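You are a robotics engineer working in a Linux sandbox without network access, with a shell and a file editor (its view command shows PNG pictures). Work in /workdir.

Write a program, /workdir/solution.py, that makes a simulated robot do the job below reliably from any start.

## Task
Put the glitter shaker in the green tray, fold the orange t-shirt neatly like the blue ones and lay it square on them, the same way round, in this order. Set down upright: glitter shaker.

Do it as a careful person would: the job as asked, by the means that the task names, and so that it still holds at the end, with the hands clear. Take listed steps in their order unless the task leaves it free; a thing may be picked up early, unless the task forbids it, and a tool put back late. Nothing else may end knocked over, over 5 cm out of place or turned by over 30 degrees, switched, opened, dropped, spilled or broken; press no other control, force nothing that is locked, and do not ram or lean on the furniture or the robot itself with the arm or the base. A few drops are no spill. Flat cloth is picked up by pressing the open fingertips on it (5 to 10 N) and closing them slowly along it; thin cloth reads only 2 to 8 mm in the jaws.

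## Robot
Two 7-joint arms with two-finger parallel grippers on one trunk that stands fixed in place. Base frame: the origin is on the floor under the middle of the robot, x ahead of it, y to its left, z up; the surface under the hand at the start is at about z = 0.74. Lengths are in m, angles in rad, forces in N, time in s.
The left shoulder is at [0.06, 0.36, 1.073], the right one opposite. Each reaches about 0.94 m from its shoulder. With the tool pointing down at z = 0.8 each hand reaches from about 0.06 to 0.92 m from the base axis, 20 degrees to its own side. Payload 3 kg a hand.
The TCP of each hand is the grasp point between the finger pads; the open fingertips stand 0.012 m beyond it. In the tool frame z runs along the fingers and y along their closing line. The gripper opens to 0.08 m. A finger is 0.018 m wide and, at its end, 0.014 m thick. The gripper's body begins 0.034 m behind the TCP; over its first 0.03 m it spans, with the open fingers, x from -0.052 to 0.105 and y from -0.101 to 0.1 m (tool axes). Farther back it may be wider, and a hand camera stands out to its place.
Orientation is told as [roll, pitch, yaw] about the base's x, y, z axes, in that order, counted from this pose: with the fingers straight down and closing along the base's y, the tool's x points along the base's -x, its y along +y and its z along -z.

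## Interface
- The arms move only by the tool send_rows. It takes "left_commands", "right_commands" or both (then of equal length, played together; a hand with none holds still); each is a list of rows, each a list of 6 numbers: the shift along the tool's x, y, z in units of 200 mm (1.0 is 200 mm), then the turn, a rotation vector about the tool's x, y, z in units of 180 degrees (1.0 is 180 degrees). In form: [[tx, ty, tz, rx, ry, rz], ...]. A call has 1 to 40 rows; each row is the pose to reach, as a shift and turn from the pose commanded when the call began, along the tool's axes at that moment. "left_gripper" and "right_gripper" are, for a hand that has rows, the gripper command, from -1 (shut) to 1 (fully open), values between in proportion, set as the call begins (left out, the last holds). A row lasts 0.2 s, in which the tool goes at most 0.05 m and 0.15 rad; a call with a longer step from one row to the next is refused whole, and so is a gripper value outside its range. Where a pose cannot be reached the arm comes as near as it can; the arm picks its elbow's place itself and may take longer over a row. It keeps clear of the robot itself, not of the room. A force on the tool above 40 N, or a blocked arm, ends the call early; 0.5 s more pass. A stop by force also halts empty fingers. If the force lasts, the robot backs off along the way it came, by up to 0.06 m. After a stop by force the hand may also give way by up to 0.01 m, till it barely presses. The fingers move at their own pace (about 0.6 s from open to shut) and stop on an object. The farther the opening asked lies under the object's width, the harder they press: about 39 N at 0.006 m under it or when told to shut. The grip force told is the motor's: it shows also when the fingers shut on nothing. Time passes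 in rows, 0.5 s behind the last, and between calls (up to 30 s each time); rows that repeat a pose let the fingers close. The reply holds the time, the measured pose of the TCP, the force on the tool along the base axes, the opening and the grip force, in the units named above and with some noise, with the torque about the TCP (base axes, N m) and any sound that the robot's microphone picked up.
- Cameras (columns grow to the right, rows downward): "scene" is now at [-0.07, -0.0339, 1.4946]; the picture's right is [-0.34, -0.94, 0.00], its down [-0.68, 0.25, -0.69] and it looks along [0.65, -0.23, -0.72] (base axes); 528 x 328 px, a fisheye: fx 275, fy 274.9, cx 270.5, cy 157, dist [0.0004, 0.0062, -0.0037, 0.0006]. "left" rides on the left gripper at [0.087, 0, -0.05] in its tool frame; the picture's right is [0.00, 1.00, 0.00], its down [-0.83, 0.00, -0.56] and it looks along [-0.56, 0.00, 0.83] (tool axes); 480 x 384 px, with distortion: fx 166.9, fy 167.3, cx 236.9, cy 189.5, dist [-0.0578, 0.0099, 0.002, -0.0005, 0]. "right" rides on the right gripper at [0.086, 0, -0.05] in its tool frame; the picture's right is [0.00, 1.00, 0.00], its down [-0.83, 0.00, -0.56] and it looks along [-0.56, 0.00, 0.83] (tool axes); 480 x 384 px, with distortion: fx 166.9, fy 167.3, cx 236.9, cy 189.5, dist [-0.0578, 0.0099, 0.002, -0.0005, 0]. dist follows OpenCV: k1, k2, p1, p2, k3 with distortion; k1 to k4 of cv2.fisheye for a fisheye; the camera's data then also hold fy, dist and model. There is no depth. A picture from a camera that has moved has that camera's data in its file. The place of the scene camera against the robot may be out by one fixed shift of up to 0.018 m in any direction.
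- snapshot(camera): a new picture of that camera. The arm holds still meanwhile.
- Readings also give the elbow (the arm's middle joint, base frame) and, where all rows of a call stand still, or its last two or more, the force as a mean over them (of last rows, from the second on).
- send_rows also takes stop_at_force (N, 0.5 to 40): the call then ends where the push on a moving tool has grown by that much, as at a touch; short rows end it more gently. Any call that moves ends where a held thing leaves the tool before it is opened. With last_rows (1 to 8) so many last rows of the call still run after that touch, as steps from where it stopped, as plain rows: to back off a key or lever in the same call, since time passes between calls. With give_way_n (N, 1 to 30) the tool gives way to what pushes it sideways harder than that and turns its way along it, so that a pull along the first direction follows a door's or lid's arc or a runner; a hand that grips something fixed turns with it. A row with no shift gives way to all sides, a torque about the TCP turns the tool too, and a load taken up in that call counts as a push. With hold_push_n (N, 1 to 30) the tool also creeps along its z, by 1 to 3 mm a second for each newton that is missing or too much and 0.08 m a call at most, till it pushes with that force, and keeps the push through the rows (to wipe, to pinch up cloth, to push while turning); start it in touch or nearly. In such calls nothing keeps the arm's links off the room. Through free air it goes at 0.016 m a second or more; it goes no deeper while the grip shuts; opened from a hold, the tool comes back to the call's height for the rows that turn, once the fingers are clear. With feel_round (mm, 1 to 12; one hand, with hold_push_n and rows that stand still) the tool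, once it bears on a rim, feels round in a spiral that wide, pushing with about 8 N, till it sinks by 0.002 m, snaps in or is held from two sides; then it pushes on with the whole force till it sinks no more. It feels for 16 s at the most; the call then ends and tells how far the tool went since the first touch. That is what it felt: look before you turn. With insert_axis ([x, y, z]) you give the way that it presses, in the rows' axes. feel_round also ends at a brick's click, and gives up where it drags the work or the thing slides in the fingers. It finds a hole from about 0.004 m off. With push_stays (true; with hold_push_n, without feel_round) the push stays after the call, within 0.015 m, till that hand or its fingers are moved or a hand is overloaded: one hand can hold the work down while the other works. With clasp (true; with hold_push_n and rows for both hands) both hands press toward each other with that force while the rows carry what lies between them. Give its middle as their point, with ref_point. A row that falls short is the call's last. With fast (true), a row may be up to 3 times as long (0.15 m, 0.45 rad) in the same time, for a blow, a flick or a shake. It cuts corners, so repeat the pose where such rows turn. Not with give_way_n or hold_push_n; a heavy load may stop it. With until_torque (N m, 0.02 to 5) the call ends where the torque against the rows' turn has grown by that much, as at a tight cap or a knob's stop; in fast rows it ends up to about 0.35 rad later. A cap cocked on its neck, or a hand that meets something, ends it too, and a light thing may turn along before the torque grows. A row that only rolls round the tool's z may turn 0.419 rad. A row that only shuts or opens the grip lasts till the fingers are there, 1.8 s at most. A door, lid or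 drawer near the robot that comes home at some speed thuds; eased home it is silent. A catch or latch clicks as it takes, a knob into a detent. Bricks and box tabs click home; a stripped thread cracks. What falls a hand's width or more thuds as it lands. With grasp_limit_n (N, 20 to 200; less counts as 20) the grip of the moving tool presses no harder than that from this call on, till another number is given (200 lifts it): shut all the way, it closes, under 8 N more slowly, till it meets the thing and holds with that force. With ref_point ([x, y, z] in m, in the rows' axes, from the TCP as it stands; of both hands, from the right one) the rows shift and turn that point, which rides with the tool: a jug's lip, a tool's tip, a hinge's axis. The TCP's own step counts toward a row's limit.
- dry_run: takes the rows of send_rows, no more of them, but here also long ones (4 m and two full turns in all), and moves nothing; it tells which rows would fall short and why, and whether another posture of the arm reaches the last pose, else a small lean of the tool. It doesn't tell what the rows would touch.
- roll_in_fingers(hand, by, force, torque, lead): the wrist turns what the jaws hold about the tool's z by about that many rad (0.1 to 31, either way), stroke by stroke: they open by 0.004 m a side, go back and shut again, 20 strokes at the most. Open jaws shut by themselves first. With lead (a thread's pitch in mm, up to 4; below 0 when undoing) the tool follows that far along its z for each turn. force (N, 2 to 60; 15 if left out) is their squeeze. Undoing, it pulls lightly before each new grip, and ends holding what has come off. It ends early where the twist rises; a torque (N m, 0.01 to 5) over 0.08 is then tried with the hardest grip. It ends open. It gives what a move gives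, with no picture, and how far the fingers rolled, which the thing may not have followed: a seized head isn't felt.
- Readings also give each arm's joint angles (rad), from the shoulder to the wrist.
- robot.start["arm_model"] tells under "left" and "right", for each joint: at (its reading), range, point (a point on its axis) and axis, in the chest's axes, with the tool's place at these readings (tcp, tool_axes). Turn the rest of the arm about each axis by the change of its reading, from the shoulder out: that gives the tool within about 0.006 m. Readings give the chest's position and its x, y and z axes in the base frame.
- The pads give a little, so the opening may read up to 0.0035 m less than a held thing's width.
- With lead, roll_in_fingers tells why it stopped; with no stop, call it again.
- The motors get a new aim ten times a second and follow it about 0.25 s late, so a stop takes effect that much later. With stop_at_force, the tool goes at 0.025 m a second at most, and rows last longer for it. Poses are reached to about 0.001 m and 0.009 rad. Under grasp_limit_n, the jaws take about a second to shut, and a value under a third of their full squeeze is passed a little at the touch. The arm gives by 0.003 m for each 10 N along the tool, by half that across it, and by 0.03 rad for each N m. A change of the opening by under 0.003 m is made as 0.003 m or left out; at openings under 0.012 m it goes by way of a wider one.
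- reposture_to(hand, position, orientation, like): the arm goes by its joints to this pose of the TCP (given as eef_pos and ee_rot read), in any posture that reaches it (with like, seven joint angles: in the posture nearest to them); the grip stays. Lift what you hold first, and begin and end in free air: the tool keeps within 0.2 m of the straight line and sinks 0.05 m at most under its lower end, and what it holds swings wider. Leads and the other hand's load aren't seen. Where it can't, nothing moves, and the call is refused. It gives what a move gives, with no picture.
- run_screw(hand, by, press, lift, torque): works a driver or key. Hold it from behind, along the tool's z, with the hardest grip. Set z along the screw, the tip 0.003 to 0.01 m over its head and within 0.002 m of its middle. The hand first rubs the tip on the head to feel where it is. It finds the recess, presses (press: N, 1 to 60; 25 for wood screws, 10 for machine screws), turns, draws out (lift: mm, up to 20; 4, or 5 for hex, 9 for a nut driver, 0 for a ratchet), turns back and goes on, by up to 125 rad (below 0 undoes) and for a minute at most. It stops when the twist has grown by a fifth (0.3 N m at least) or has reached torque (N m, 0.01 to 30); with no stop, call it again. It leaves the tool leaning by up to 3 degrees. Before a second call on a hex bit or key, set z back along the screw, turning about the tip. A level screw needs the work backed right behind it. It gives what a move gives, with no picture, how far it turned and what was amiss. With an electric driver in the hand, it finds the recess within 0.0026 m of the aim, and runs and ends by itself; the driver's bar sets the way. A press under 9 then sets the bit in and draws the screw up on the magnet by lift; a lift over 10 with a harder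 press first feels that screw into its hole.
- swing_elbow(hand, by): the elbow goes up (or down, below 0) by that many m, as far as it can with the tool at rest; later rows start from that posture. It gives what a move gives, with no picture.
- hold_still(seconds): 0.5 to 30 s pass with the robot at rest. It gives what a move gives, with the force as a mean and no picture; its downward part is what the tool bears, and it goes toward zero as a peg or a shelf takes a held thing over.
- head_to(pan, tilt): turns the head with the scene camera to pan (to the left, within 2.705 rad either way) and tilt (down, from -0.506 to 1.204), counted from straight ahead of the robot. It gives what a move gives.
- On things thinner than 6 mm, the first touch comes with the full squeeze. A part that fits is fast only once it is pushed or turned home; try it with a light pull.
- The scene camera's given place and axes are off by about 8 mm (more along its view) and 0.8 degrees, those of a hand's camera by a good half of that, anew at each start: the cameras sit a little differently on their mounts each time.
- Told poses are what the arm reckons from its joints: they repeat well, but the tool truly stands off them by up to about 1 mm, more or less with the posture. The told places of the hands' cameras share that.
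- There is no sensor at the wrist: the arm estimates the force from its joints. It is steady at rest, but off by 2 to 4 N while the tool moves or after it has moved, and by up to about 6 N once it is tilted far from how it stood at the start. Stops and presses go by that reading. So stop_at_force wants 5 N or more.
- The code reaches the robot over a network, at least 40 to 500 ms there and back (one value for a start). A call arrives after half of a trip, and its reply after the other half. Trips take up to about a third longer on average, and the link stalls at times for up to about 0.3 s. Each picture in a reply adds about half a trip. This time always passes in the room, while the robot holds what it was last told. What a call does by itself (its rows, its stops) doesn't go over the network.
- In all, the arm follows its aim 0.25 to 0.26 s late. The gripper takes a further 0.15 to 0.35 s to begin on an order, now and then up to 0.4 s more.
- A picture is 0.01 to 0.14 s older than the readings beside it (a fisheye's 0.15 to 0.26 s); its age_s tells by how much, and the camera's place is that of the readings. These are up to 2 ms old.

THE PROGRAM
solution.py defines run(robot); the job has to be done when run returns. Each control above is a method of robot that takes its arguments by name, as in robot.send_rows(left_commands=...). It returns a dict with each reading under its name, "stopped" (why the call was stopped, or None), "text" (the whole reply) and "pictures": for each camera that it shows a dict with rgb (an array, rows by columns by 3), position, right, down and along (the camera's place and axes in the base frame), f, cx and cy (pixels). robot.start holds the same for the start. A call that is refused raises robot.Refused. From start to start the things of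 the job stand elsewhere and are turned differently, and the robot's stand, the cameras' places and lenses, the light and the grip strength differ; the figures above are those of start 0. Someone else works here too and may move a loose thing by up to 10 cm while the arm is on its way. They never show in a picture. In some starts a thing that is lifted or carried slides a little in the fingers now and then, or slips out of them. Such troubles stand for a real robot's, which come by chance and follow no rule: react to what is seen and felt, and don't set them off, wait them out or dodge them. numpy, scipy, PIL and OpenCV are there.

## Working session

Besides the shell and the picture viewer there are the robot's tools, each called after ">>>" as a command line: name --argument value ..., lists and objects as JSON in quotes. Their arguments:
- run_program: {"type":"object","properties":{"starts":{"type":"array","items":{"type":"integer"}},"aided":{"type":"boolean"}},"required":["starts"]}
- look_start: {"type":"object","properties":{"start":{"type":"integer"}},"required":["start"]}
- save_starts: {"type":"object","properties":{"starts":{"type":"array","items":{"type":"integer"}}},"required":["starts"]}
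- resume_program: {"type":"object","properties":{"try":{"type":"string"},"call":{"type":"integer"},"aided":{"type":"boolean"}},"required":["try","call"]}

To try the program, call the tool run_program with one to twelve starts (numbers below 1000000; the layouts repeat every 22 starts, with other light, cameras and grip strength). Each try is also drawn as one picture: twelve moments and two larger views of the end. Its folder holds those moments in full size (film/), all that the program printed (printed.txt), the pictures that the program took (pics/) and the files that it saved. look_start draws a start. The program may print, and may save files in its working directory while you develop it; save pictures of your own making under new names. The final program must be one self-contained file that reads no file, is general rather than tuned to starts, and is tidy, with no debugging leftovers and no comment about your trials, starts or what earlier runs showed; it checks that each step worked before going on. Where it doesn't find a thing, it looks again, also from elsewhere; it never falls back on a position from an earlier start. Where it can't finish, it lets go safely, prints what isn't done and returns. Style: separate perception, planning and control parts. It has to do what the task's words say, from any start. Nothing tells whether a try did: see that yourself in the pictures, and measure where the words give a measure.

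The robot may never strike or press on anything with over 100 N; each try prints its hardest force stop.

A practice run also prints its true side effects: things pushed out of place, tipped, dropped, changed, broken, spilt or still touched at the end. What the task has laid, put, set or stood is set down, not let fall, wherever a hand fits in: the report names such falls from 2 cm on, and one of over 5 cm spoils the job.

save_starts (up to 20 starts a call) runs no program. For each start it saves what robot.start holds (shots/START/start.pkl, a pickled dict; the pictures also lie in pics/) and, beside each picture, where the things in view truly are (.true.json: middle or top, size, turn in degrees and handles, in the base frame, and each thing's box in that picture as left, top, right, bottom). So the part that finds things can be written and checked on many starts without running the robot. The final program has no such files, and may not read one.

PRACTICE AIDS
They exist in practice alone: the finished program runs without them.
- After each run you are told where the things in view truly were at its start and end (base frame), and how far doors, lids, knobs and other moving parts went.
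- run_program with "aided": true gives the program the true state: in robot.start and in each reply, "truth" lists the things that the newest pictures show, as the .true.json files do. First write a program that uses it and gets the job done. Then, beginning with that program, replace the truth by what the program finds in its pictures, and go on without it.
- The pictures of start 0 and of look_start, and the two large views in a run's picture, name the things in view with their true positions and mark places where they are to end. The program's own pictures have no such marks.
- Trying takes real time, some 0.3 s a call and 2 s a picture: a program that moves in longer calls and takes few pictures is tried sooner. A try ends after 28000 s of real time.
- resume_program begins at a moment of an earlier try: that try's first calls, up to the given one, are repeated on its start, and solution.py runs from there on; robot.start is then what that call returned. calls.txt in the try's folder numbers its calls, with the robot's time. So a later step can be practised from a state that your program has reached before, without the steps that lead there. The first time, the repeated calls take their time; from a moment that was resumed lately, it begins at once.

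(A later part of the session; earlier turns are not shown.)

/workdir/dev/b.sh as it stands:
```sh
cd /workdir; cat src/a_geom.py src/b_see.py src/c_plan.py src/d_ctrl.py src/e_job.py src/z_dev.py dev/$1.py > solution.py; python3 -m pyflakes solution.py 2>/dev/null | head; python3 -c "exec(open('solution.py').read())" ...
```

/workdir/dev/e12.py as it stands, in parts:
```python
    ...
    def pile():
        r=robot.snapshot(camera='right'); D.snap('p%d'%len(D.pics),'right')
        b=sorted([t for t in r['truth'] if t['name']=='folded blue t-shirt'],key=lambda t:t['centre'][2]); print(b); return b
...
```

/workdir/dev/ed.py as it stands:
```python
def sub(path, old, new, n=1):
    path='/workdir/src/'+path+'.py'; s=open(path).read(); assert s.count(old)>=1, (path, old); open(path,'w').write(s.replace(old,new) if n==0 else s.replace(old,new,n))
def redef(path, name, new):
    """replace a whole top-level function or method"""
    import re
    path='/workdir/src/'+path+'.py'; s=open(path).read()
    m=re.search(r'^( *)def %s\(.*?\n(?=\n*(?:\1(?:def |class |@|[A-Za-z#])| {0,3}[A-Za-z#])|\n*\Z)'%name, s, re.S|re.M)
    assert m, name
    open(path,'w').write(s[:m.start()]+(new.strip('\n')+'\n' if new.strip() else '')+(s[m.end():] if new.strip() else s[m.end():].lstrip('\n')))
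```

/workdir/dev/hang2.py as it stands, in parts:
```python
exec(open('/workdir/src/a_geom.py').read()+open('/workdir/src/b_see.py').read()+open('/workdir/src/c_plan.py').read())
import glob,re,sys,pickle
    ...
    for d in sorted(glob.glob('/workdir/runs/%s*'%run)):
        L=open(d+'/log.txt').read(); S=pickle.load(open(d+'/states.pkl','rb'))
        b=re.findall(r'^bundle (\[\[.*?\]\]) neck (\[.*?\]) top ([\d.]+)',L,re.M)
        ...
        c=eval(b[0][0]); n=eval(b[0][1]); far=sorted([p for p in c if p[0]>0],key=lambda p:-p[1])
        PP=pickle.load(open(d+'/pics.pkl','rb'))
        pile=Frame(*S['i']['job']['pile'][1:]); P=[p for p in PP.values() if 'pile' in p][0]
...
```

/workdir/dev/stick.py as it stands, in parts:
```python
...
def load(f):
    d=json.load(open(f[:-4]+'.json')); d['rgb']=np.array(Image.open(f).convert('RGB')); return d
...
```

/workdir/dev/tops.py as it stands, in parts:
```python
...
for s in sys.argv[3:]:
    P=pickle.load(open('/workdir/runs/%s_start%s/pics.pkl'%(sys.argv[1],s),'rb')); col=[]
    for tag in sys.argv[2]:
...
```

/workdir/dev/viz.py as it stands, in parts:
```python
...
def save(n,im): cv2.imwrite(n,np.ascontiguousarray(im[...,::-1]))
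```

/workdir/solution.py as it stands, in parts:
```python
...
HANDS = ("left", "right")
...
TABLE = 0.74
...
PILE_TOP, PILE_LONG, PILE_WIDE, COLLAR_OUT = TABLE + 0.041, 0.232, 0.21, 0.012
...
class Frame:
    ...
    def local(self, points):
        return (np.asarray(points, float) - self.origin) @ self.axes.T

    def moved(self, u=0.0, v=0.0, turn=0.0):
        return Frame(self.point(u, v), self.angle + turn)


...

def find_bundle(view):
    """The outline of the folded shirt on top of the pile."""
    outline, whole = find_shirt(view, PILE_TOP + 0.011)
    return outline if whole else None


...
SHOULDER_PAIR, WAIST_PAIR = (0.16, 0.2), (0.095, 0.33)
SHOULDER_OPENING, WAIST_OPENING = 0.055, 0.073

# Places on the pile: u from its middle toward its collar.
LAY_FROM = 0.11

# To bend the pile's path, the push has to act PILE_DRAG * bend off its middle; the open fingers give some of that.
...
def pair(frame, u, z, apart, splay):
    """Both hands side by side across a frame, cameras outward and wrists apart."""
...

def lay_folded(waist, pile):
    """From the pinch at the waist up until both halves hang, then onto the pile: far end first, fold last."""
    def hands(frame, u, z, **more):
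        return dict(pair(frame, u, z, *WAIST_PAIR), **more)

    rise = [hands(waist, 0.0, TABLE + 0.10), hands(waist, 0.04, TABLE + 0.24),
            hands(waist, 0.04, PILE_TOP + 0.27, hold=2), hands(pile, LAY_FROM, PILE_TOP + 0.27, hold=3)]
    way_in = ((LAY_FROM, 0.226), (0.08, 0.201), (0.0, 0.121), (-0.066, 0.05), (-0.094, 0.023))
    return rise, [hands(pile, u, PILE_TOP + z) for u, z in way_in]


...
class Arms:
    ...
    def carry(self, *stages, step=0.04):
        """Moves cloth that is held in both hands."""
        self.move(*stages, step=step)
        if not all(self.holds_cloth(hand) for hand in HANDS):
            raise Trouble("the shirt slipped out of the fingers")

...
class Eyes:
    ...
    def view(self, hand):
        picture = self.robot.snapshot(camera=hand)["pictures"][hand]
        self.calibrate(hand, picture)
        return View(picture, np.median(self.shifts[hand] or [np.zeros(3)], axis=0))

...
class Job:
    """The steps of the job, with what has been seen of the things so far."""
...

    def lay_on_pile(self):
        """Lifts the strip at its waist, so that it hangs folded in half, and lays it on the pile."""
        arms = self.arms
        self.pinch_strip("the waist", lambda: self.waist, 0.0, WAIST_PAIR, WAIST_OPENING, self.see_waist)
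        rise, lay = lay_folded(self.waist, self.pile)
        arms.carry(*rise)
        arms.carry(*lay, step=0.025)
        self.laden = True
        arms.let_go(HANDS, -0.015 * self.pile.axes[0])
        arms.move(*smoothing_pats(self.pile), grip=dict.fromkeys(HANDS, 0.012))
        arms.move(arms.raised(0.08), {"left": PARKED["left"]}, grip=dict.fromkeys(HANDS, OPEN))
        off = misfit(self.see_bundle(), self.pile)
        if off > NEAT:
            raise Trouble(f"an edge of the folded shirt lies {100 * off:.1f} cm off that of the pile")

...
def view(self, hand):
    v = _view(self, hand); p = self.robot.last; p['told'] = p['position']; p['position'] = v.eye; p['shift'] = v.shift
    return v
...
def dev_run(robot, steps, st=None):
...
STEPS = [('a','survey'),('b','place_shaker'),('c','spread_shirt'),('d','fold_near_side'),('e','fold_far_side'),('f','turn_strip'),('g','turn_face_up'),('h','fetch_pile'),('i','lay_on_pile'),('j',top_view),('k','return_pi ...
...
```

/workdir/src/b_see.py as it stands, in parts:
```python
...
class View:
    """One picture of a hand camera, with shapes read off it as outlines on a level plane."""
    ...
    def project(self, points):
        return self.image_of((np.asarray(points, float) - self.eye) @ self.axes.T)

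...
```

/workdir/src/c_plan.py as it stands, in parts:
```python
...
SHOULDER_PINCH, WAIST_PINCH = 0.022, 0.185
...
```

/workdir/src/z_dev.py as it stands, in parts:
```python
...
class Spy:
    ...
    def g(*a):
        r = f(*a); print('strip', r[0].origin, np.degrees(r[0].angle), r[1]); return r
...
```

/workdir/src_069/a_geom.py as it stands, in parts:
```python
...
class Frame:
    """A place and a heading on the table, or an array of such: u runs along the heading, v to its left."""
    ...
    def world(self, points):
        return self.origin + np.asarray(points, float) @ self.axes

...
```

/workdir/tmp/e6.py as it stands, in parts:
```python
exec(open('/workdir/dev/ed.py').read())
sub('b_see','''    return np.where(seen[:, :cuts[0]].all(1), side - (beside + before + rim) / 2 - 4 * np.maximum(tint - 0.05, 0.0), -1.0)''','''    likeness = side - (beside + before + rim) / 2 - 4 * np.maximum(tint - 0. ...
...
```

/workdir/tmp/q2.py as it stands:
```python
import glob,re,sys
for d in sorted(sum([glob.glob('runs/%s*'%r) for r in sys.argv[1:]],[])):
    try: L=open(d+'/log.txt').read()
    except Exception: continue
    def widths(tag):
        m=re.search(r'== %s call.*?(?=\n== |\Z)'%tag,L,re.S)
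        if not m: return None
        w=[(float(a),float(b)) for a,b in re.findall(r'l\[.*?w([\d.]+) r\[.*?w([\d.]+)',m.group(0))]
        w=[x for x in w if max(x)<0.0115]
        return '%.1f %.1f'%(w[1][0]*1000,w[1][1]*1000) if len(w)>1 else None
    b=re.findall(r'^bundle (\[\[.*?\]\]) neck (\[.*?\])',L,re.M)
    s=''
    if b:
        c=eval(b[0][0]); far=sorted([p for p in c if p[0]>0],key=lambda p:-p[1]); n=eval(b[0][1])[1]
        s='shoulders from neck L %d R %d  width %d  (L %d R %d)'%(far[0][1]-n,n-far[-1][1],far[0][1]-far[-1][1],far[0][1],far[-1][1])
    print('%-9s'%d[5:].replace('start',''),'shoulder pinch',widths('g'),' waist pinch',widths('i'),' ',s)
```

```bash
cd /workdir; cp -r src src_078; python3 - <<'E'
exec(open('/workdir/dev/ed.py').read())
sub('b_see','''def find_bundle(view):''','''def hanging_side(view, hands, side, z):
    """How far to one side the collar half reaches, of a shirt that hangs from the hands down to a height."""
    shapes = view.shapes("orange", z, 0.002)
    points = hands.local(shapes[0][0]) if shapes else np.zeros((0, 2))
    return side * max(side * points[points[:, 0] > 0.0, 1], default=np.nan)


def find_bundle(view):''')
sub('c_plan','''LAY_FROM = 0.11
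''','''LAY_FROM, LAY_TO = 0.11, -0.092
''')
sub('c_plan','SHOULDER_OPENING, WAIST_OPENING = 0.055, 0.073','SHOULDER_OPENING, WAIST_OPENING = 0.055, 0.07')
redef('c_plan','lay_folded','''
def waist_hands(frame, u, z, **more):
    return dict(pair(frame, u, z, *WAIST_PAIR), **more)


def hang_folded(waist, pile):
    """From the pinch at the waist up until both halves hang, and over the pile's collar end."""
    return [waist_hands(waist, 0.0, TABLE + 0.10), waist_hands(waist, 0.04, TABLE + 0.24),
            waist_hands(waist, 0.04, PILE_TOP + 0.27, hold=2), waist_hands(pile, LAY_FROM, PILE_TOP + 0.27, hold=3)]


def lay_folded(pile, aside):
    """Onto the pile, far end first and fold last; turned about the fold against a collar that hangs aside."""
    turn = -0.7 * np.clip(aside, -0.018, 0.018) / (LAY_FROM - LAY_TO)
    frame = pile.moved(LAY_TO, 0.0, turn).moved(-LAY_TO)
    way_in = ((LAY_FROM + 0.002, 0.228), (0.082, 0.203), (0.002, 0.123), (-0.064, 0.05), (LAY_TO, 0.023))
    return [waist_hands(frame, u, PILE_TOP + z) for u, z in way_in]
''')
sub('e_job','''        rise, lay = lay_folded(self.waist, self.pile)
        arms.carry(*rise)
        arms.carry(*lay, step=0.025)
''','''        arms.carry(*hang_folded(self.waist, self.pile))
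        arms.carry(*lay_folded(self.pile, self.see_hang()), step=0.025)
''')
sub('e_job','''    def lay_on_pile(self):''','''    def see_hang(self):
        """How far to the left of the hands the collar hangs."""
        hands = self.pile.moved(LAY_FROM)
        sides = [hanging_side(self.eyes.view(hand), hands, side, PILE_TOP + 0.09) for hand, side in zip(HANDS, (1, -1))]
        return np.nan_to_num(np.mean(sides))

    def lay_on_pile(self):''')
E
cat > dev/t26.py <<'E'
NEAT = 0.06
_hang = Job.see_hang
def hang(self):
    r = _hang(self); print('note aside', r); return r
Job.see_hang = hang
def run(robot):
    dev_run(robot, STEPS)
E
bash dev/b.sh t26; grep -n -A14 "^def waist_hands" solution.py | head -40
```

```text
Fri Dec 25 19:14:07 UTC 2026
773:def waist_hands(frame, u, z, **more):
774-    return dict(pair(frame, u, z, *WAIST_PAIR), **more)
775-
776-
777-def hang_folded(waist, pile):
778-    """From the pinch at the waist up until both halves hang, and over the pile's collar end."""
779-    return [waist_hands(waist, 0.0, TABLE + 0.10), waist_hands(waist, 0.04, TABLE + 0.24),
780-            waist_hands(waist, 0.04, PILE_TOP + 0.27, hold=2), waist_hands(pile, LAY_FROM, PILE_TOP + 0.27, hold=3)]
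781-
782-
783-def lay_folded(pile, aside):
784-    """Onto the pile, far end first and fold last; turned about the fold against a collar that hangs aside."""
785-    turn = -0.7 * np.clip(aside, -0.018, 0.018) / (LAY_FROM - LAY_TO)
786-    frame = pile.moved(LAY_TO, 0.0, turn).moved(-LAY_TO)
787-    way_in = ((LAY_FROM + 0.002, 0.228), (0.082, 0.203), (0.002, 0.123), (-0.064, 0.05), (LAY_TO, 0.023))
```

>>> run_program --starts '[0,2,4,8,12,14,17,18,21,236,237,238]' --aided true

```text
start 0: the program ran to its end; ended at 279 s after 131 calls; force stops 0; side effects: none; picture: runs/084_start0/film.png
truly, at the start (base frame, m): glitter shaker middle [0.706, -0.282, 0.766], turned 119.0 degrees; green tray top [0.74, 0.353, 0.744], turned -93.0 degrees; orange t-shirt middle [0.704, 0.06, 0.75], its own corners (two of the hem, then the upper outer ends) [[0.644, 0.157, 0.767], [0.622, 0.117, 0.742], [0.71, 0.245, 0.758], [0.664, -0.209, 0.741]], the middle of its top edge [0.67, -0.019, 0.772], 42% lying open; small tray middle [0.74, 0.353, 0.752], turned -93.0 degrees
truly, at the end (base frame, m): glitter shaker middle [0.738, 0.353, 0.77], turned 166.0 degrees; green tray top [0.74, 0.353, 0.744], turned -93.0 degrees; orange t-shirt middle [0.705, -0.488, 0.795], its own corners (two of the hem, then the upper outer ends) [[0.776, -0.491, 0.785], [0.768, -0.56, 0.79], [0.755, -0.518, 0.79], [0.783, -0.464, 0.789]], the middle of its top edge [0.836, -0.5, 0.781], 28% lying open; folded blue t-shirt middle [0.716, -0.489, 0.771], turned -94.0 degrees; folded blue t-shirt middle [0.725, -0.499, 0.75], turned -96.0 degrees; small tray middle [0.74, 0.353, 0.752], turned -93.0 degrees
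DONE

start 2: the program ran to its end; ended at 276 s after 123 calls; force stops 0; side effects: none; picture: runs/084_start2/film.png
truly, at the start (base frame, m): glitter shaker middle [0.601, -0.095, 0.766], turned 126.0 degrees; green tray top [0.816, 0.404, 0.744], turned -93.0 degrees; orange t-shirt middle [0.703, 0.163, 0.75], its own corners (two of the hem, then the upper outer ends) [[0.64, 0.257, 0.767], [0.619, 0.216, 0.742], [0.704, 0.347, 0.758], [0.672, -0.108, 0.741]], the middle of its top edge [0.672, 0.083, 0.772], 42% lying open; folded blue t-shirt middle [0.715, -0.383, 0.771], turned -82.0 degrees; small tray middle [0.816, 0.404, 0.752], turned -93.0 degrees; folded blue t-shirt middle [0.728, -0.383, 0.75], turned -84.0 degrees
truly, at the end (base frame, m): glitter shaker middle [0.806, 0.403, 0.77], turned 126.0 degrees; green tray top [0.816, 0.404, 0.744], turned -93.0 degrees; orange t-shirt middle [0.709, -0.39, 0.796], its own corners (two of the hem, then the upper outer ends) [[0.786, -0.372, 0.792], [0.814, -0.453, 0.791], [0.782, -0.487, 0.765], [0.746, -0.378, 0.802]], the middle of its top edge [0.819, -0.378, 0.783], 26% lying open; folded blue t-shirt middle [0.709, -0.378, 0.771], turned -85.0 degrees; folded blue t-shirt middle [0.723, -0.378, 0.75], turned -87.0 degrees; small tray middle [0.816, 0.404, 0.752], turned -93.0 degrees
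DONE

start 4: the program ran to its end; ended at 281 s after 126 calls; force stops 0; side effects: none; picture: runs/084_start4/film.png
truly, at the start (base frame, m): glitter shaker middle [0.614, -0.151, 0.766], turned -164.0 degrees; green tray top [0.773, 0.347, 0.744], turned -77.0 degrees; orange t-shirt middle [0.79, 0.103, 0.75], its own corners (two of the hem, then the upper outer ends) [[0.739, 0.204, 0.767], [0.713, 0.166, 0.742], [0.813, 0.286, 0.758], [0.728, -0.162, 0.741]], the middle of its top edge [0.75, 0.027, 0.772], 42% lying open; folded blue t-shirt middle [0.77, -0.452, 0.771], turned -61.0 degrees; small tray middle [0.773, 0.347, 0.752], turned -77.0 degrees; folded blue t-shirt middle [0.782, -0.453, 0.75], turned -64.0 degrees
truly, at the end (base frame, m): glitter shaker middle [0.771, 0.345, 0.77], turned -165.0 degrees; green tray top [0.773, 0.347, 0.744], turned -77.0 degrees; orange t-shirt middle [0.76, -0.452, 0.797], its own corners (two of the hem, then the upper outer ends) [[0.837, -0.383, 0.788], [0.869, -0.487, 0.783], [0.843, -0.46, 0.796], [0.791, -0.392, 0.79]], the middle of its top edge [0.859, -0.381, 0.79], 26% lying open; folded blue t-shirt middle [0.764, -0.443, 0.771], turned -66.0 degrees; folded blue t-shirt middle [0.777, -0.444, 0.75], turned -67.0 degrees; small tray middle [0.773, 0.347, 0.752], turned -77.0 degrees
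DONE

start 8: the program ran to its end; ended at 271 s after 121 calls; force stops 0; side effects: none; picture: runs/084_start8/film.png
truly, at the start (base frame, m): glitter shaker middle [0.596, -0.227, 0.766], turned -88.0 degrees; green tray top [0.737, 0.363, 0.744], turned -104.0 degrees; orange t-shirt middle [0.788, 0.057, 0.75], its own corners (two of the hem, then the upper outer ends) [[0.714, 0.143, 0.767], [0.698, 0.1, 0.742], [0.766, 0.24, 0.758], [0.79, -0.216, 0.741]], the middle of its top edge [0.767, -0.026, 0.772], 42% lying open; small tray middle [0.737, 0.363, 0.752], turned -104.0 degrees; folded blue t-shirt middle [0.677, -0.481, 0.771], turned -78.0 degrees; folded blue t-shirt middle [0.691, -0.48, 0.75], turned -81.0 degrees
truly, at the end (base frame, m): glitter shaker middle [0.73, 0.361, 0.77], turned -70.0 degrees; green tray top [0.737, 0.363, 0.744], turned -104.0 degrees; orange t-shirt middle [0.677, -0.476, 0.795], its own corners (two of the hem, then the upper outer ends) [[0.751, -0.433, 0.797], [0.772, -0.506, 0.788], [0.751, -0.449, 0.805], [0.717, -0.418, 0.802]], the middle of its top edge [0.799, -0.465, 0.775], 28% lying open; folded blue t-shirt middle [0.675, -0.477, 0.771], turned -84.0 degrees; folded blue t-shirt middle [0.688, -0.477, 0.75], turned -86.0 degrees; small tray middle [0.737, 0.363, 0.752], turned -104.0 degrees
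DONE

start 12: the program ran to its end; ended at 327 s after 132 calls; force stops 0; side effects: none; picture: runs/084_start12/film.png
truly, at the start (base frame, m): glitter shaker middle [0.647, -0.236, 0.766], turned -32.0 degrees; green tray top [0.719, 0.327, 0.744], turned -82.0 degrees; orange t-shirt middle [0.766, 0.045, 0.75], its own corners (two of the hem, then the upper outer ends) [[0.702, 0.139, 0.767], [0.681, 0.098, 0.742], [0.765, 0.229, 0.758], [0.737, -0.226, 0.741]], the middle of its top edge [0.736, -0.036, 0.772], 42% lying open; small tray middle [0.719, 0.327, 0.752], turned -82.0 degrees; folded blue t-shirt middle [0.769, -0.462, 0.771], turned -97.0 degrees; folded blue t-shirt middle [0.778, -0.477, 0.75], turned -99.0 degrees
truly, at the end (base frame, m): glitter shaker middle [0.714, 0.327, 0.77], turned -34.0 degrees; green tray top [0.719, 0.327, 0.744], turned -82.0 degrees; orange t-shirt middle [0.757, -0.461, 0.795], its own corners (two of the hem, then the upper outer ends) [[0.849, -0.463, 0.792], [0.832, -0.534, 0.788], [0.811, -0.484, 0.787], [0.83, -0.443, 0.798]], the middle of its top edge [0.866, -0.477, 0.783], 27% lying open; folded blue t-shirt middle [0.761, -0.462, 0.771], turned -100.0 degrees; folded blue t-shirt middle [0.77, -0.475, 0.75], turned -102.0 degrees; small tray middle [0.719, 0.327, 0.752], turned -82.0 degrees
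DONE

start 14: the program ran to its end; ended at 276 s after 132 calls; force stops 0; side effects: none; picture: runs/084_start14/film.png
truly, at the start (base frame, m): glitter shaker middle [0.788, -0.342, 0.766], turned 146.0 degrees; green tray top [0.68, 0.333, 0.744], turned -52.0 degrees; orange t-shirt middle [0.808, 0.06, 0.75], its own corners (two of the hem, then the upper outer ends) [[0.74, 0.151, 0.767], [0.721, 0.109, 0.742], [0.797, 0.245, 0.758], [0.795, -0.212, 0.741]], the middle of its top edge [0.783, -0.021, 0.772], 42% lying open; small tray middle [0.68, 0.333, 0.752], turned -52.0 degrees; folded blue t-shirt middle [0.78, -0.501, 0.771], turned -89.0 degrees
truly, at the end (base frame, m): glitter shaker middle [0.676, 0.336, 0.77], turned 88.0 degrees; green tray top [0.68, 0.333, 0.744], turned -52.0 degrees; orange t-shirt middle [0.776, -0.506, 0.797], its own corners (two of the hem, then the upper outer ends) [[0.877, -0.485, 0.794], [0.854, -0.541, 0.793], [0.816, -0.543, 0.805], [0.849, -0.492, 0.798]], the middle of its top edge [0.887, -0.507, 0.788], 25% lying open; small tray middle [0.68, 0.333, 0.752], turned -52.0 degrees; folded blue t-shirt middle [0.777, -0.5, 0.771], turned -92.0 degrees; folded blue t-shirt middle [0.787, -0.508, 0.75], turned -94.0 degrees
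DONE

start 17: the program ran to its end; ended at 311 s after 132 calls; force stops 0; side effects: none; picture: runs/084_start17/film.png
truly, at the start (base frame, m): glitter shaker middle [0.695, -0.235, 0.766], turned 15.0 degrees; green tray top [0.652, 0.351, 0.744], turned -92.0 degrees; orange t-shirt middle [0.754, 0.089, 0.75], its own corners (two of the hem, then the upper outer ends) [[0.694, 0.186, 0.767], [0.672, 0.146, 0.742], [0.761, 0.274, 0.758], [0.714, -0.18, 0.741]], the middle of its top edge [0.72, 0.01, 0.772], 42% lying open; small tray middle [0.652, 0.351, 0.752], turned -92.0 degrees; folded blue t-shirt middle [0.757, -0.425, 0.771], turned -104.0 degrees; folded blue t-shirt middle [0.764, -0.438, 0.75], turned -106.0 degrees
truly, at the end (base frame, m): glitter shaker middle [0.647, 0.352, 0.77], turned -14.0 degrees; green tray top [0.652, 0.351, 0.744], turned -92.0 degrees; orange t-shirt middle [0.744, -0.422, 0.796], its own corners (two of the hem, then the upper outer ends) [[0.834, -0.42, 0.787], [0.825, -0.481, 0.791], [0.796, -0.452, 0.792], [0.794, -0.427, 0.786]], the middle of its top edge [0.853, -0.441, 0.783], 26% lying open; folded blue t-shirt middle [0.75, -0.42, 0.771], turned -105.0 degrees; small tray middle [0.652, 0.351, 0.752], turned -92.0 degrees; folded blue t-shirt middle [0.757, -0.43, 0.75], turned -107.0 degrees
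DONE

start 18: the program ran to its end; ended at 326 s after 139 calls; force stops 0; side effects: none; picture: runs/084_start18/film.png
truly, at the start (base frame, m): glitter shaker middle [0.729, -0.305, 0.766], turned -120.0 degrees; green tray top [0.743, 0.315, 0.744], turned -118.0 degrees; orange t-shirt middle [0.704, 0.048, 0.75], its own corners (two of the hem, then the upper outer ends) [[0.648, 0.146, 0.767], [0.624, 0.108, 0.742], [0.718, 0.232, 0.758], [0.653, -0.22, 0.741]], the middle of its top edge [0.667, -0.03, 0.772], 42% lying open; small tray middle [0.743, 0.315, 0.752], turned -118.0 degrees; folded blue t-shirt middle [0.684, -0.468, 0.771], turned -96.0 degrees; folded blue t-shirt middle [0.693, -0.482, 0.75], turned -99.0 degrees
truly, at the end (base frame, m): glitter shaker middle [0.736, 0.316, 0.77], turned -121.0 degrees; green tray top [0.743, 0.315, 0.744], turned -118.0 degrees; orange t-shirt middle [0.675, -0.463, 0.795], its own corners (two of the hem, then the upper outer ends) [[0.76, -0.461, 0.788], [0.744, -0.513, 0.791], [0.737, -0.498, 0.79], [0.737, -0.445, 0.791]], the middle of its top edge [0.802, -0.47, 0.778], 27% lying open; folded blue t-shirt middle [0.68, -0.466, 0.771], turned -99.0 degrees; folded blue t-shirt middle [0.689, -0.479, 0.75], turned -101.0 degrees; small tray middle [0.743, 0.315, 0.752], turned -118.0 degrees
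DONE

start 21: the program ran to its end; ended at 297 s after 134 calls; force stops 0; side effects: none; picture: runs/084_start21/film.png
truly, at the start (base frame, m): glitter shaker middle [0.656, -0.312, 0.766], turned -108.0 degrees; green tray top [0.818, 0.237, 0.744], turned -81.0 degrees; orange t-shirt middle [0.74, -0.038, 0.75], its own corners (two of the hem, then the upper outer ends) [[0.675, 0.055, 0.767], [0.655, 0.014, 0.742], [0.737, 0.146, 0.758], [0.715, -0.309, 0.741]], the middle of its top edge [0.711, -0.119, 0.772], 42% lying open; small tray middle [0.818, 0.237, 0.752], turned -81.0 degrees; folded blue t-shirt middle [0.786, -0.478, 0.771], turned -91.0 degrees; folded blue t-shirt middle [0.796, -0.488, 0.75], turned -94.0 degrees
truly, at the end (base frame, m): glitter shaker middle [0.81, 0.24, 0.77], turned -137.0 degrees; green tray top [0.818, 0.237, 0.744], turned -81.0 degrees; orange t-shirt middle [0.777, -0.47, 0.794], its own corners (two of the hem, then the upper outer ends) [[0.879, -0.383, 0.783], [0.868, -0.523, 0.786], [0.818, -0.48, 0.786], [0.817, -0.426, 0.792]], the middle of its top edge [0.903, -0.478, 0.77], 29% lying open; folded blue t-shirt middle [0.775, -0.473, 0.771], turned -95.0 degrees; folded blue t-shirt middle [0.784, -0.482, 0.75], turned -97.0 degrees; small tray middle [0.818, 0.237, 0.752], turned -81.0 degrees
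DONE

start 236: the program ran to its end; ended at 280 s after 129 calls; force stops 0; side effects: none; picture: runs/084_start236/film.png
truly, at the start (base frame, m): glitter shaker middle [0.596, -0.2, 0.766], turned 52.0 degrees; green tray top [0.792, 0.428, 0.744], turned -126.0 degrees; orange t-shirt middle [0.759, 0.162, 0.75], its own corners (two of the hem, then the upper outer ends) [[0.693, 0.254, 0.767], [0.674, 0.213, 0.742], [0.753, 0.347, 0.758], [0.739, -0.11, 0.741]], the middle of its top edge [0.732, 0.081, 0.772], 42% lying open
truly, at the end (base frame, m): glitter shaker middle [0.787, 0.426, 0.77], turned 52.0 degrees; green tray top [0.792, 0.428, 0.744], turned -126.0 degrees; orange t-shirt middle [0.772, -0.391, 0.794], its own corners (two of the hem, then the upper outer ends) [[0.863, -0.408, 0.79], [0.848, -0.47, 0.789], [0.851, -0.409, 0.797], [0.843, -0.368, 0.795]], the middle of its top edge [0.896, -0.406, 0.781], 29% lying open; folded blue t-shirt middle [0.774, -0.392, 0.771], turned -106.0 degrees; folded blue t-shirt middle [0.783, -0.401, 0.75], turned -107.0 degrees; small tray middle [0.792, 0.428, 0.752], turned -126.0 degrees
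DONE

start 237: the program ran to its end; ended at 291 s after 131 calls; force stops 0; side effects: none; picture: runs/084_start237/film.png
truly, at the start (base frame, m): glitter shaker middle [0.695, -0.235, 0.766], turned 15.0 degrees; green tray top [0.652, 0.351, 0.744], turned -92.0 degrees; orange t-shirt middle [0.754, 0.089, 0.75], its own corners (two of the hem, then the upper outer ends) [[0.694, 0.186, 0.767], [0.672, 0.146, 0.742], [0.761, 0.274, 0.758], [0.714, -0.18, 0.741]], the middle of its top edge [0.72, 0.01, 0.772], 42% lying open; small tray middle [0.652, 0.351, 0.752], turned -92.0 degrees; folded blue t-shirt middle [0.757, -0.425, 0.771], turned -104.0 degrees; folded blue t-shirt middle [0.764, -0.438, 0.75], turned -106.0 degrees
truly, at the end (base frame, m): glitter shaker middle [0.649, 0.353, 0.77], turned -14.0 degrees; green tray top [0.652, 0.351, 0.744], turned -92.0 degrees; orange t-shirt middle [0.747, -0.424, 0.793], its own corners (two of the hem, then the upper outer ends) [[0.855, -0.398, 0.786], [0.81, -0.505, 0.794], [0.809, -0.426, 0.787], [0.809, -0.407, 0.796]], the middle of its top edge [0.865, -0.458, 0.773], 29% lying open; folded blue t-shirt middle [0.745, -0.42, 0.771], turned -108.0 degrees; small tray middle [0.652, 0.351, 0.752], turned -92.0 degrees; folded blue t-shirt middle [0.753, -0.429, 0.75], turned -109.0 degrees
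DONE

start 238: the program ran to its end; ended at 298 s after 134 calls; force stops 0; side effects: none; picture: runs/084_start238/film.png
truly, at the start (base frame, m): glitter shaker middle [0.729, -0.305, 0.766], turned -120.0 degrees; green tray top [0.743, 0.315, 0.744], turned -118.0 degrees; orange t-shirt middle [0.704, 0.048, 0.75], its own corners (two of the hem, then the upper outer ends) [[0.648, 0.146, 0.767], [0.624, 0.108, 0.742], [0.718, 0.232, 0.758], [0.653, -0.22, 0.741]], the middle of its top edge [0.667, -0.03, 0.772], 42% lying open; small tray middle [0.743, 0.315, 0.752], turned -118.0 degrees; folded blue t-shirt middle [0.684, -0.468, 0.771], turned -96.0 degrees; folded blue t-shirt middle [0.693, -0.482, 0.75], turned -99.0 degrees
truly, at the end (base frame, m): glitter shaker middle [0.736, 0.314, 0.77], turned -163.0 degrees; green tray top [0.743, 0.315, 0.744], turned -118.0 degrees; orange t-shirt middle [0.681, -0.469, 0.795], its own corners (two of the hem, then the upper outer ends) [[0.766, -0.461, 0.789], [0.762, -0.511, 0.792], [0.748, -0.45, 0.805], [0.737, -0.443, 0.799]], the middle of its top edge [0.803, -0.485, 0.775], 28% lying open; folded blue t-shirt middle [0.678, -0.466, 0.771], turned -98.0 degrees; folded blue t-shirt middle [0.687, -0.479, 0.75], turned -100.0 degrees; small tray middle [0.743, 0.315, 0.752], turned -118.0 degrees
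DONE
```

```bash
cd /workdir; python3 dev/corn.py 084 -v; grep -h "note aside" runs/084*/log.txt | tr '\n' ' '; echo; python3 dev/hang2.py 084; python3 tmp/q2.py 084; python3 dev/stick.py 084
```

```text
084_0     -115  -129    90   -88   117   119   104   -83   119    -2  -136   117    87   -96    91  -106   102   -94    81
084_12    -117  -117    92   -91   115   111   100  -104   106     6  -125   118    93   -92    97  -106   101  -107    84
084_14    -109  -116    92   -91   110   112    93  -100   105    -1  -125   116    88   -98    89  -103    93  -106    85
084_17    -111  -120    88   -82   109   109    97  -101   103     8  -128   118    91   -91    97  -100   102  -107    84
084_18    -118  -115    89   -85   119   114   108   -92   121    14  -133   118    94   -94   100   -97   106  -101    82
084_2     -114  -118    84   -84   106   103    93   -94   107   -10  -122   124    88   -93    93  -105    98  -110    87
084_21    -113  -105    98   -99   123   126    98   -91   127     4  -117   130   105   -99   116  -100   120   -99    80
084_236   -124  -115    88   -86   110   112   117  -106   122    23  -127   123   101   -96   109  -105   116  -113    78
084_237   -111  -107    91   -99   118   126   107  -107   125     3  -121   123    93  -103   101  -108   107  -113    78
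084_238   -111  -111    93   -92   122   122   105  -101   126     4  -122   127    92   -99    98  -106   102  -109    80
084_4     -117  -118    89   -86   102   114    98   -83   110    18  -130   129    91   -86    94  -101   104  -104    91
084_8     -109  -110    98   -93   123   114   100  -111   125     0  -122   126    98   -93    99  -106   101  -112    79
084        fuL   fuR   fvL   fvR   suL   suR   svL   svR    nu    nv    u0    u1   foL   foR   miL   miR   shL   shR   top
mean      -114  -115    91   -90   114   115   102   -98   116     6  -126   122    93   -95    99  -104   104  -106    82
std          4     6     4     5     7     7     7     9     9     9     5     5     5     4     7     3     7     6     4
min       -124  -129    84   -99   102   103    93  -111   103   -10  -136   116    87  -103    89  -108    93  -113    78
max       -109  -105    98   -82   123   126   117   -83   127    23  -117   130   105   -86   116   -97   120   -94    91
note aside 0.005673928123263096 note aside 0.0005017673709205722 note aside -0.004191089705591393 note aside 0.004564348136512922 note aside -0.0034299257235020017 note aside 0.0012460582092549619 note aside -0.013184448768333253 note aside -0.00720450664403343 note aside -0.011626956810275167 note aside -0.004309093962494563 note aside -0.001001657643630624 note aside 0.0010119331449081476 
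                    L      R    mid     nv     u1     hL     hR   hmid   hemL   hemR     Nv     Nu     Nz     uL     uR
084_start0      103.5  -93.6    4.9   -2.0  121.5  101.6  -90.2    5.7   83.5  -92.3    3.7  137.1   77.0  128.2  133.5
084_start12     104.4 -104.2    0.1    6.0  118.2  101.9 -100.9    0.5   88.9 -109.7    3.2  123.5   85.0  140.6  144.5
084_start14      97.9 -102.2   -2.2   -1.0  115.9   92.5 -101.0   -4.3   86.0  -85.3   -3.1  129.0   88.0  139.6  159.2
084_start17     102.0 -107.5   -2.8    8.0  118.6  104.1  -94.7    4.7   91.4  -86.1    8.7  141.5   89.0  136.9  146.0
084_start18     108.2  -98.7    4.8   14.0  119.8   88.8  -95.9   -3.5   68.1  -86.8   18.3  140.4   80.0  140.9  152.3
084_start2       99.1 -109.9   -5.4  -10.0  124.5   97.3  -94.8    1.2   86.0 -130.7   -6.2  145.5   91.0  140.1  168.3
084_start21     120.2  -98.9   10.7    4.0  124.7   76.2 -103.2  -13.5   95.9 -104.2   -7.3  155.1   79.0  138.6  138.3
084_start236    118.3 -110.6    3.9   23.0  122.2   98.2 -113.2   -7.5   76.7  -99.0    6.4  156.1   82.0  128.2  143.0
084_start237    108.7 -111.0   -1.2    3.0  120.3   94.9 -118.9  -12.0   96.7 -108.2   -9.5  134.1   76.0  145.1  148.4
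084_start238    104.9 -106.5   -0.8    4.0  128.9   97.3 -106.0   -4.4   77.6  -86.0    0.6  148.8   77.0  140.7  133.4
084_start4      102.9 -105.8   -1.5   18.0  126.1   95.1  -97.0   -1.0   87.0 -111.2    4.6  145.9   98.0  121.5  154.1
084_start8      103.7 -109.8   -3.1    0.0  125.0  106.7 -104.6    1.0   87.3  -91.6    6.3  129.7   74.0  144.7  137.4
mean [ 106.14 -104.9     0.62    5.58  122.14   96.2  -101.71   -2.75   85.43  -99.25    2.14  140.56   83.    137.1   146.54]
std [ 6.59  5.32  4.34  8.76  3.64  7.7   7.87  5.78  7.83 13.38  7.48  9.87  6.96  6.96 10.17]
L [ 1.    0.05  0.79  0.5   0.2  -0.55 -0.5  -0.71 -0.   -0.01 -0.04  0.6  -0.4  -0.1  -0.43]
R [ 0.05  1.    0.65 -0.1  -0.2  -0.39  0.59  0.14 -0.2   0.33  0.21 -0.06 -0.14 -0.22 -0.26]
mid [ 0.79  0.65  1.    0.32  0.03 -0.66 -0.02 -0.45 -0.12  0.2   0.09  0.42 -0.39 -0.21 -0.48]
nv [ 0.5  -0.1   0.32  1.    0.01 -0.1  -0.25 -0.23 -0.37  0.21  0.55  0.38  0.18 -0.52 -0.16]
u1 [ 0.2  -0.2   0.03  0.01  1.   -0.08 -0.09 -0.11 -0.09 -0.23 -0.14  0.57 -0.11 -0.17 -0.3 ]
[-0.34 -0.31]
084_0     shoulder pinch 4.7 4.0  waist pinch 6.8 7.0   shoulders from neck L 106 R 81  width 187  (L 104 R -83)
084_12    shoulder pinch 3.1 4.2  waist pinch 7.7 7.3   shoulders from neck L 94 R 110  width 204  (L 100 R -104)
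084_14    shoulder pinch 4.2 4.1  waist pinch 6.6 7.4   shoulders from neck L 94 R 99  width 193  (L 93 R -100)
084_17    shoulder pinch 3.2 3.5  waist pinch 5.3 6.6   shoulders from neck L 89 R 109  width 198  (L 97 R -101)
084_18    shoulder pinch 4.8 4.2  waist pinch 6.6 7.5   shoulders from neck L 94 R 106  width 200  (L 108 R -92)
084_2     shoulder pinch 4.0 5.3  waist pinch 6.5 8.0   shoulders from neck L 103 R 84  width 187  (L 93 R -94)
084_21    shoulder pinch 7.4 4.7  waist pinch 5.1 6.2   shoulders from neck L 94 R 95  width 189  (L 98 R -91)
084_236   shoulder pinch 4.7 4.0  waist pinch 7.0 6.3   shoulders from neck L 94 R 129  width 223  (L 117 R -106)
084_237   shoulder pinch 4.8 5.7  waist pinch 6.3 5.4   shoulders from neck L 104 R 110  width 214  (L 107 R -107)
084_238   shoulder pinch 4.4 4.1  waist pinch 6.7 6.3   shoulders from neck L 101 R 105  width 206  (L 105 R -101)
084_4     shoulder pinch 2.4 4.2  waist pinch 7.2 7.9   shoulders from neck L 80 R 101  width 181  (L 98 R -83)
084_8     shoulder pinch 6.6 4.4  waist pinch 6.2 6.2   shoulders from neck L 100 R 111  width 211  (L 100 R -111)
084_0     long 253 wide 191 (max 209)  stick L 10 R  7 
084_12    long 245 wide 200 (max 214)  stick L  9 R  5 
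084_14    long 240 wide 191 (max 201)  stick L  6 R  4 
084_17    long 247 wide 194 (max 208)  stick L  6 R  7 
084_18    long 249 wide 192 (max 207)  stick L  8 R  8 
084_2     long 249 wide 197 (max 212)  stick L 10 R  4 
084_21    long 245 wide 210 (max 218)  stick L  6 R  2 
084_236   long 249 wide 202 (max 225)  stick L  9 R 14 
084_237   long 241 wide 204 (max 220)  stick L  7 R  8 
084_238   long 250 wide 201 (max 212)  stick L  6 R  5 
084_4     long 261 wide 184 (max 209)  stick L 12 R 13 
084_8     long 246 wide 199 (max 213)  stick L  6 R  8 
mean [197.2 212.4 247.9   7.9   7.3]
```

View /workdir/tmp/b.png

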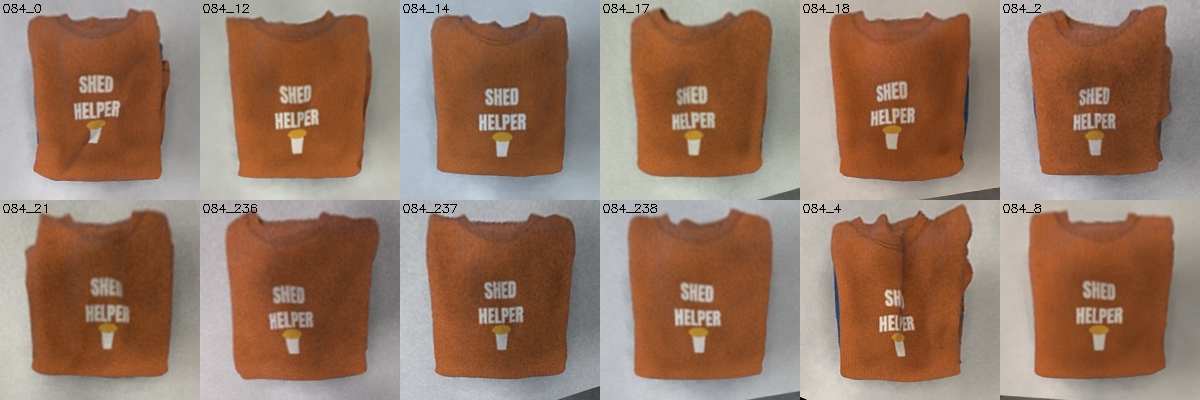

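```bash
cd /workdir; python3 dev/faceup.py 084 078
```

```text
084_start0 w 176 ang 2.9  left 26 right -1  end 213
084_start12 w 183 ang 3.2  left 26 right 2  end 208
084_start14 w 187 ang 4.6  left 37 right 3  end 210
084_start17 w 180 ang 3.1  left 8 right -1  end 208
084_start18 w 183 ang 1.4  left 5 right 22  end 212
084_start2 w 171 ang -0.1  left 19 right 29  end 210
084_start21 w 197 ang 1.3  left -2 right -2  end 209
084_start236 w 189 ang 2.2  left 18 right 4  end 213
084_start237 w 191 ang 2.4  left -2 right -0  end 208
084_start238 w 188 ang 0.8  left 3 right 1  end 211
084_start4 w 172 ang 3.9  left 12 right 5  end 205
084_start8 w 191 ang 3.5  left 28 right -2  end 208
078_start11 w 189 ang 4.0  left 5 right -1  end 213
078_start13 w 183 ang 3.1  left 17 right 4  end 213
078_start14 w 183 ang 2.2  left 29 right 13  end 209
078_start15 w 186 ang 3.3  left 16 right 26  end 207
078_start21 w 179 ang -1.7  left 30 right 16  end 212
078_start233 w 179 ang 3.1  left 10 right 0  end 214
078_start236 w 188 ang 2.0  left 11 right 1  end 212
078_start237 w 180 ang 3.3  left 25 right -0  end 208
078_start239 w 180 ang -1.4  left 20 right 1  end 211
078_start240 w 175 ang 4.5  left 27 right -1  end 215
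078_start3 w 198 ang 4.6  left 30 right -2  end 204
078_start4 w 183 ang 3.2  left 13 right 3  end 208
```

View /workdir/tmp/b.png

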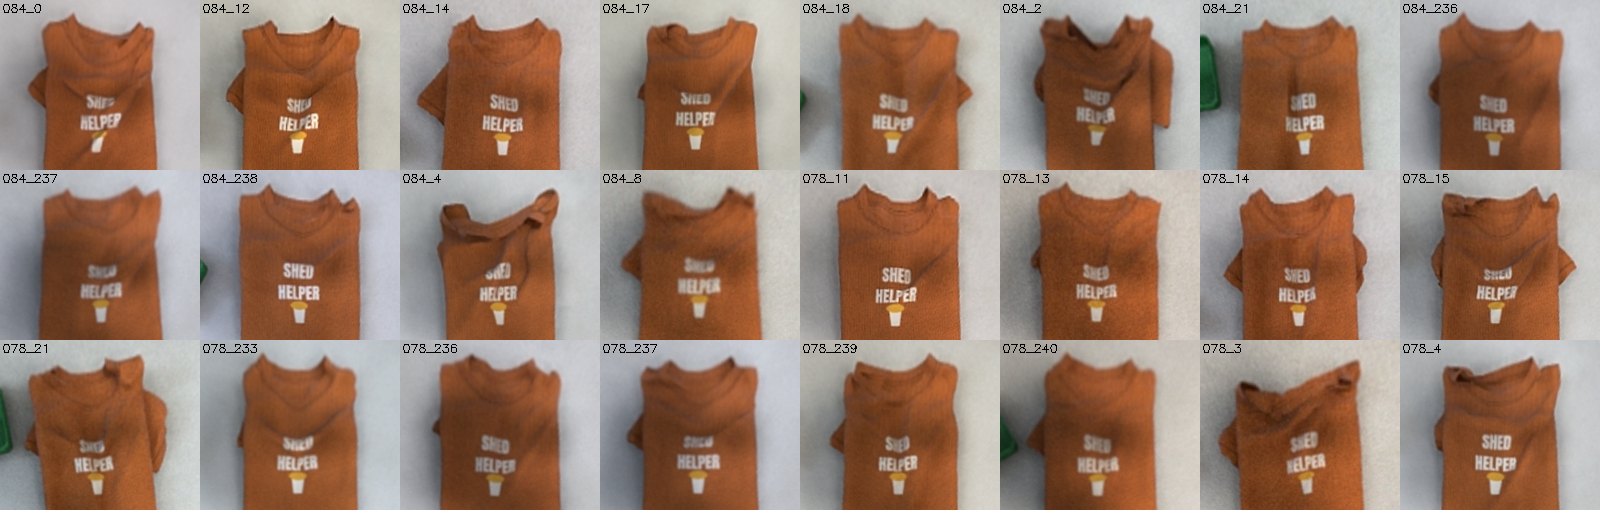

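```bash
cd /workdir; cat > dev/pre.py <<'E'
# pre.py RUN_START ... : the face-down strip with the shoulder pinches marked, and the face-up strip
exec(open('/workdir/src/a_geom.py').read()+open('/workdir/src/b_see.py').read()+open('/workdir/src/c_plan.py').read())
import sys,pickle,re
from PIL import Image
res=0.0011; H,W=300,260
def ortho(p,F,u0,sign):
    v=View(p); U,V=np.meshgrid(u0+sign*np.arange(H)*res,(np.arange(W)-W/2)*res*sign,indexing='ij'); X=F.world(np.stack([U,V],-1).reshape(-1,2))
    px=v.project(np.c_[X,np.full(len(X),TABLE+0.009)]).reshape(H,W,2).astype(np.float32)
    im=cv2.remap(v.rgb,px[...,0],px[...,1],cv2.INTER_CUBIC).astype(float); g=im[...,0]; m=g[im[...,0]>1.6*im[...,2]]
    return np.clip((im-0.45*np.median(m))*(150/(0.55*np.median(m))),0,255).astype(np.uint8).copy()
cols=[]
for a in sys.argv[1:]:
    r,s=a.split('_'); d='/workdir/runs/%s_start%s'%(r,s); P=pickle.load(open(d+'/pics.pkl','rb')); S=pickle.load(open(d+'/states.pkl','rb'))
    F=Frame(*S['g']['job']['strip'][1:]); A=ortho([p for k,p in P.items() if k[0]=='f' and k[-1]=='l'][-1],F,-0.04,1)
    for side in (1,-1):
        for du in (-0.0275,0.0275):
            cv2.circle(A,(int(W/2+side*0.08/res),int((0.04+SHOULDER_PINCH+du)/res)),3,(0,255,0) if side>0 else (0,0,255),-1)
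    cv2.putText(A,a,(2,12),0,0.45,(0,0,0),1)
    B=ortho([p for k,p in P.items() if k[0]=='g' and k[-1]=='l'][-1],Frame(*S['h']['job']['waist'][1:]),0.245,-1)
    cols.append(np.vstack([A,B]))
n=6
while len(cols)%n: cols.append(np.zeros_like(cols[0]))
Image.fromarray(np.vstack([np.hstack(cols[i:i+n]) for i in range(0,len(cols),n)])).save('/workdir/tmp/b.png')
E
python3 dev/pre.py 084_4 084_0 084_2 078_21 078_3 084_8 084_21 084_237 084_238 078_11 078_233 084_236
```

```text
(no output)
```

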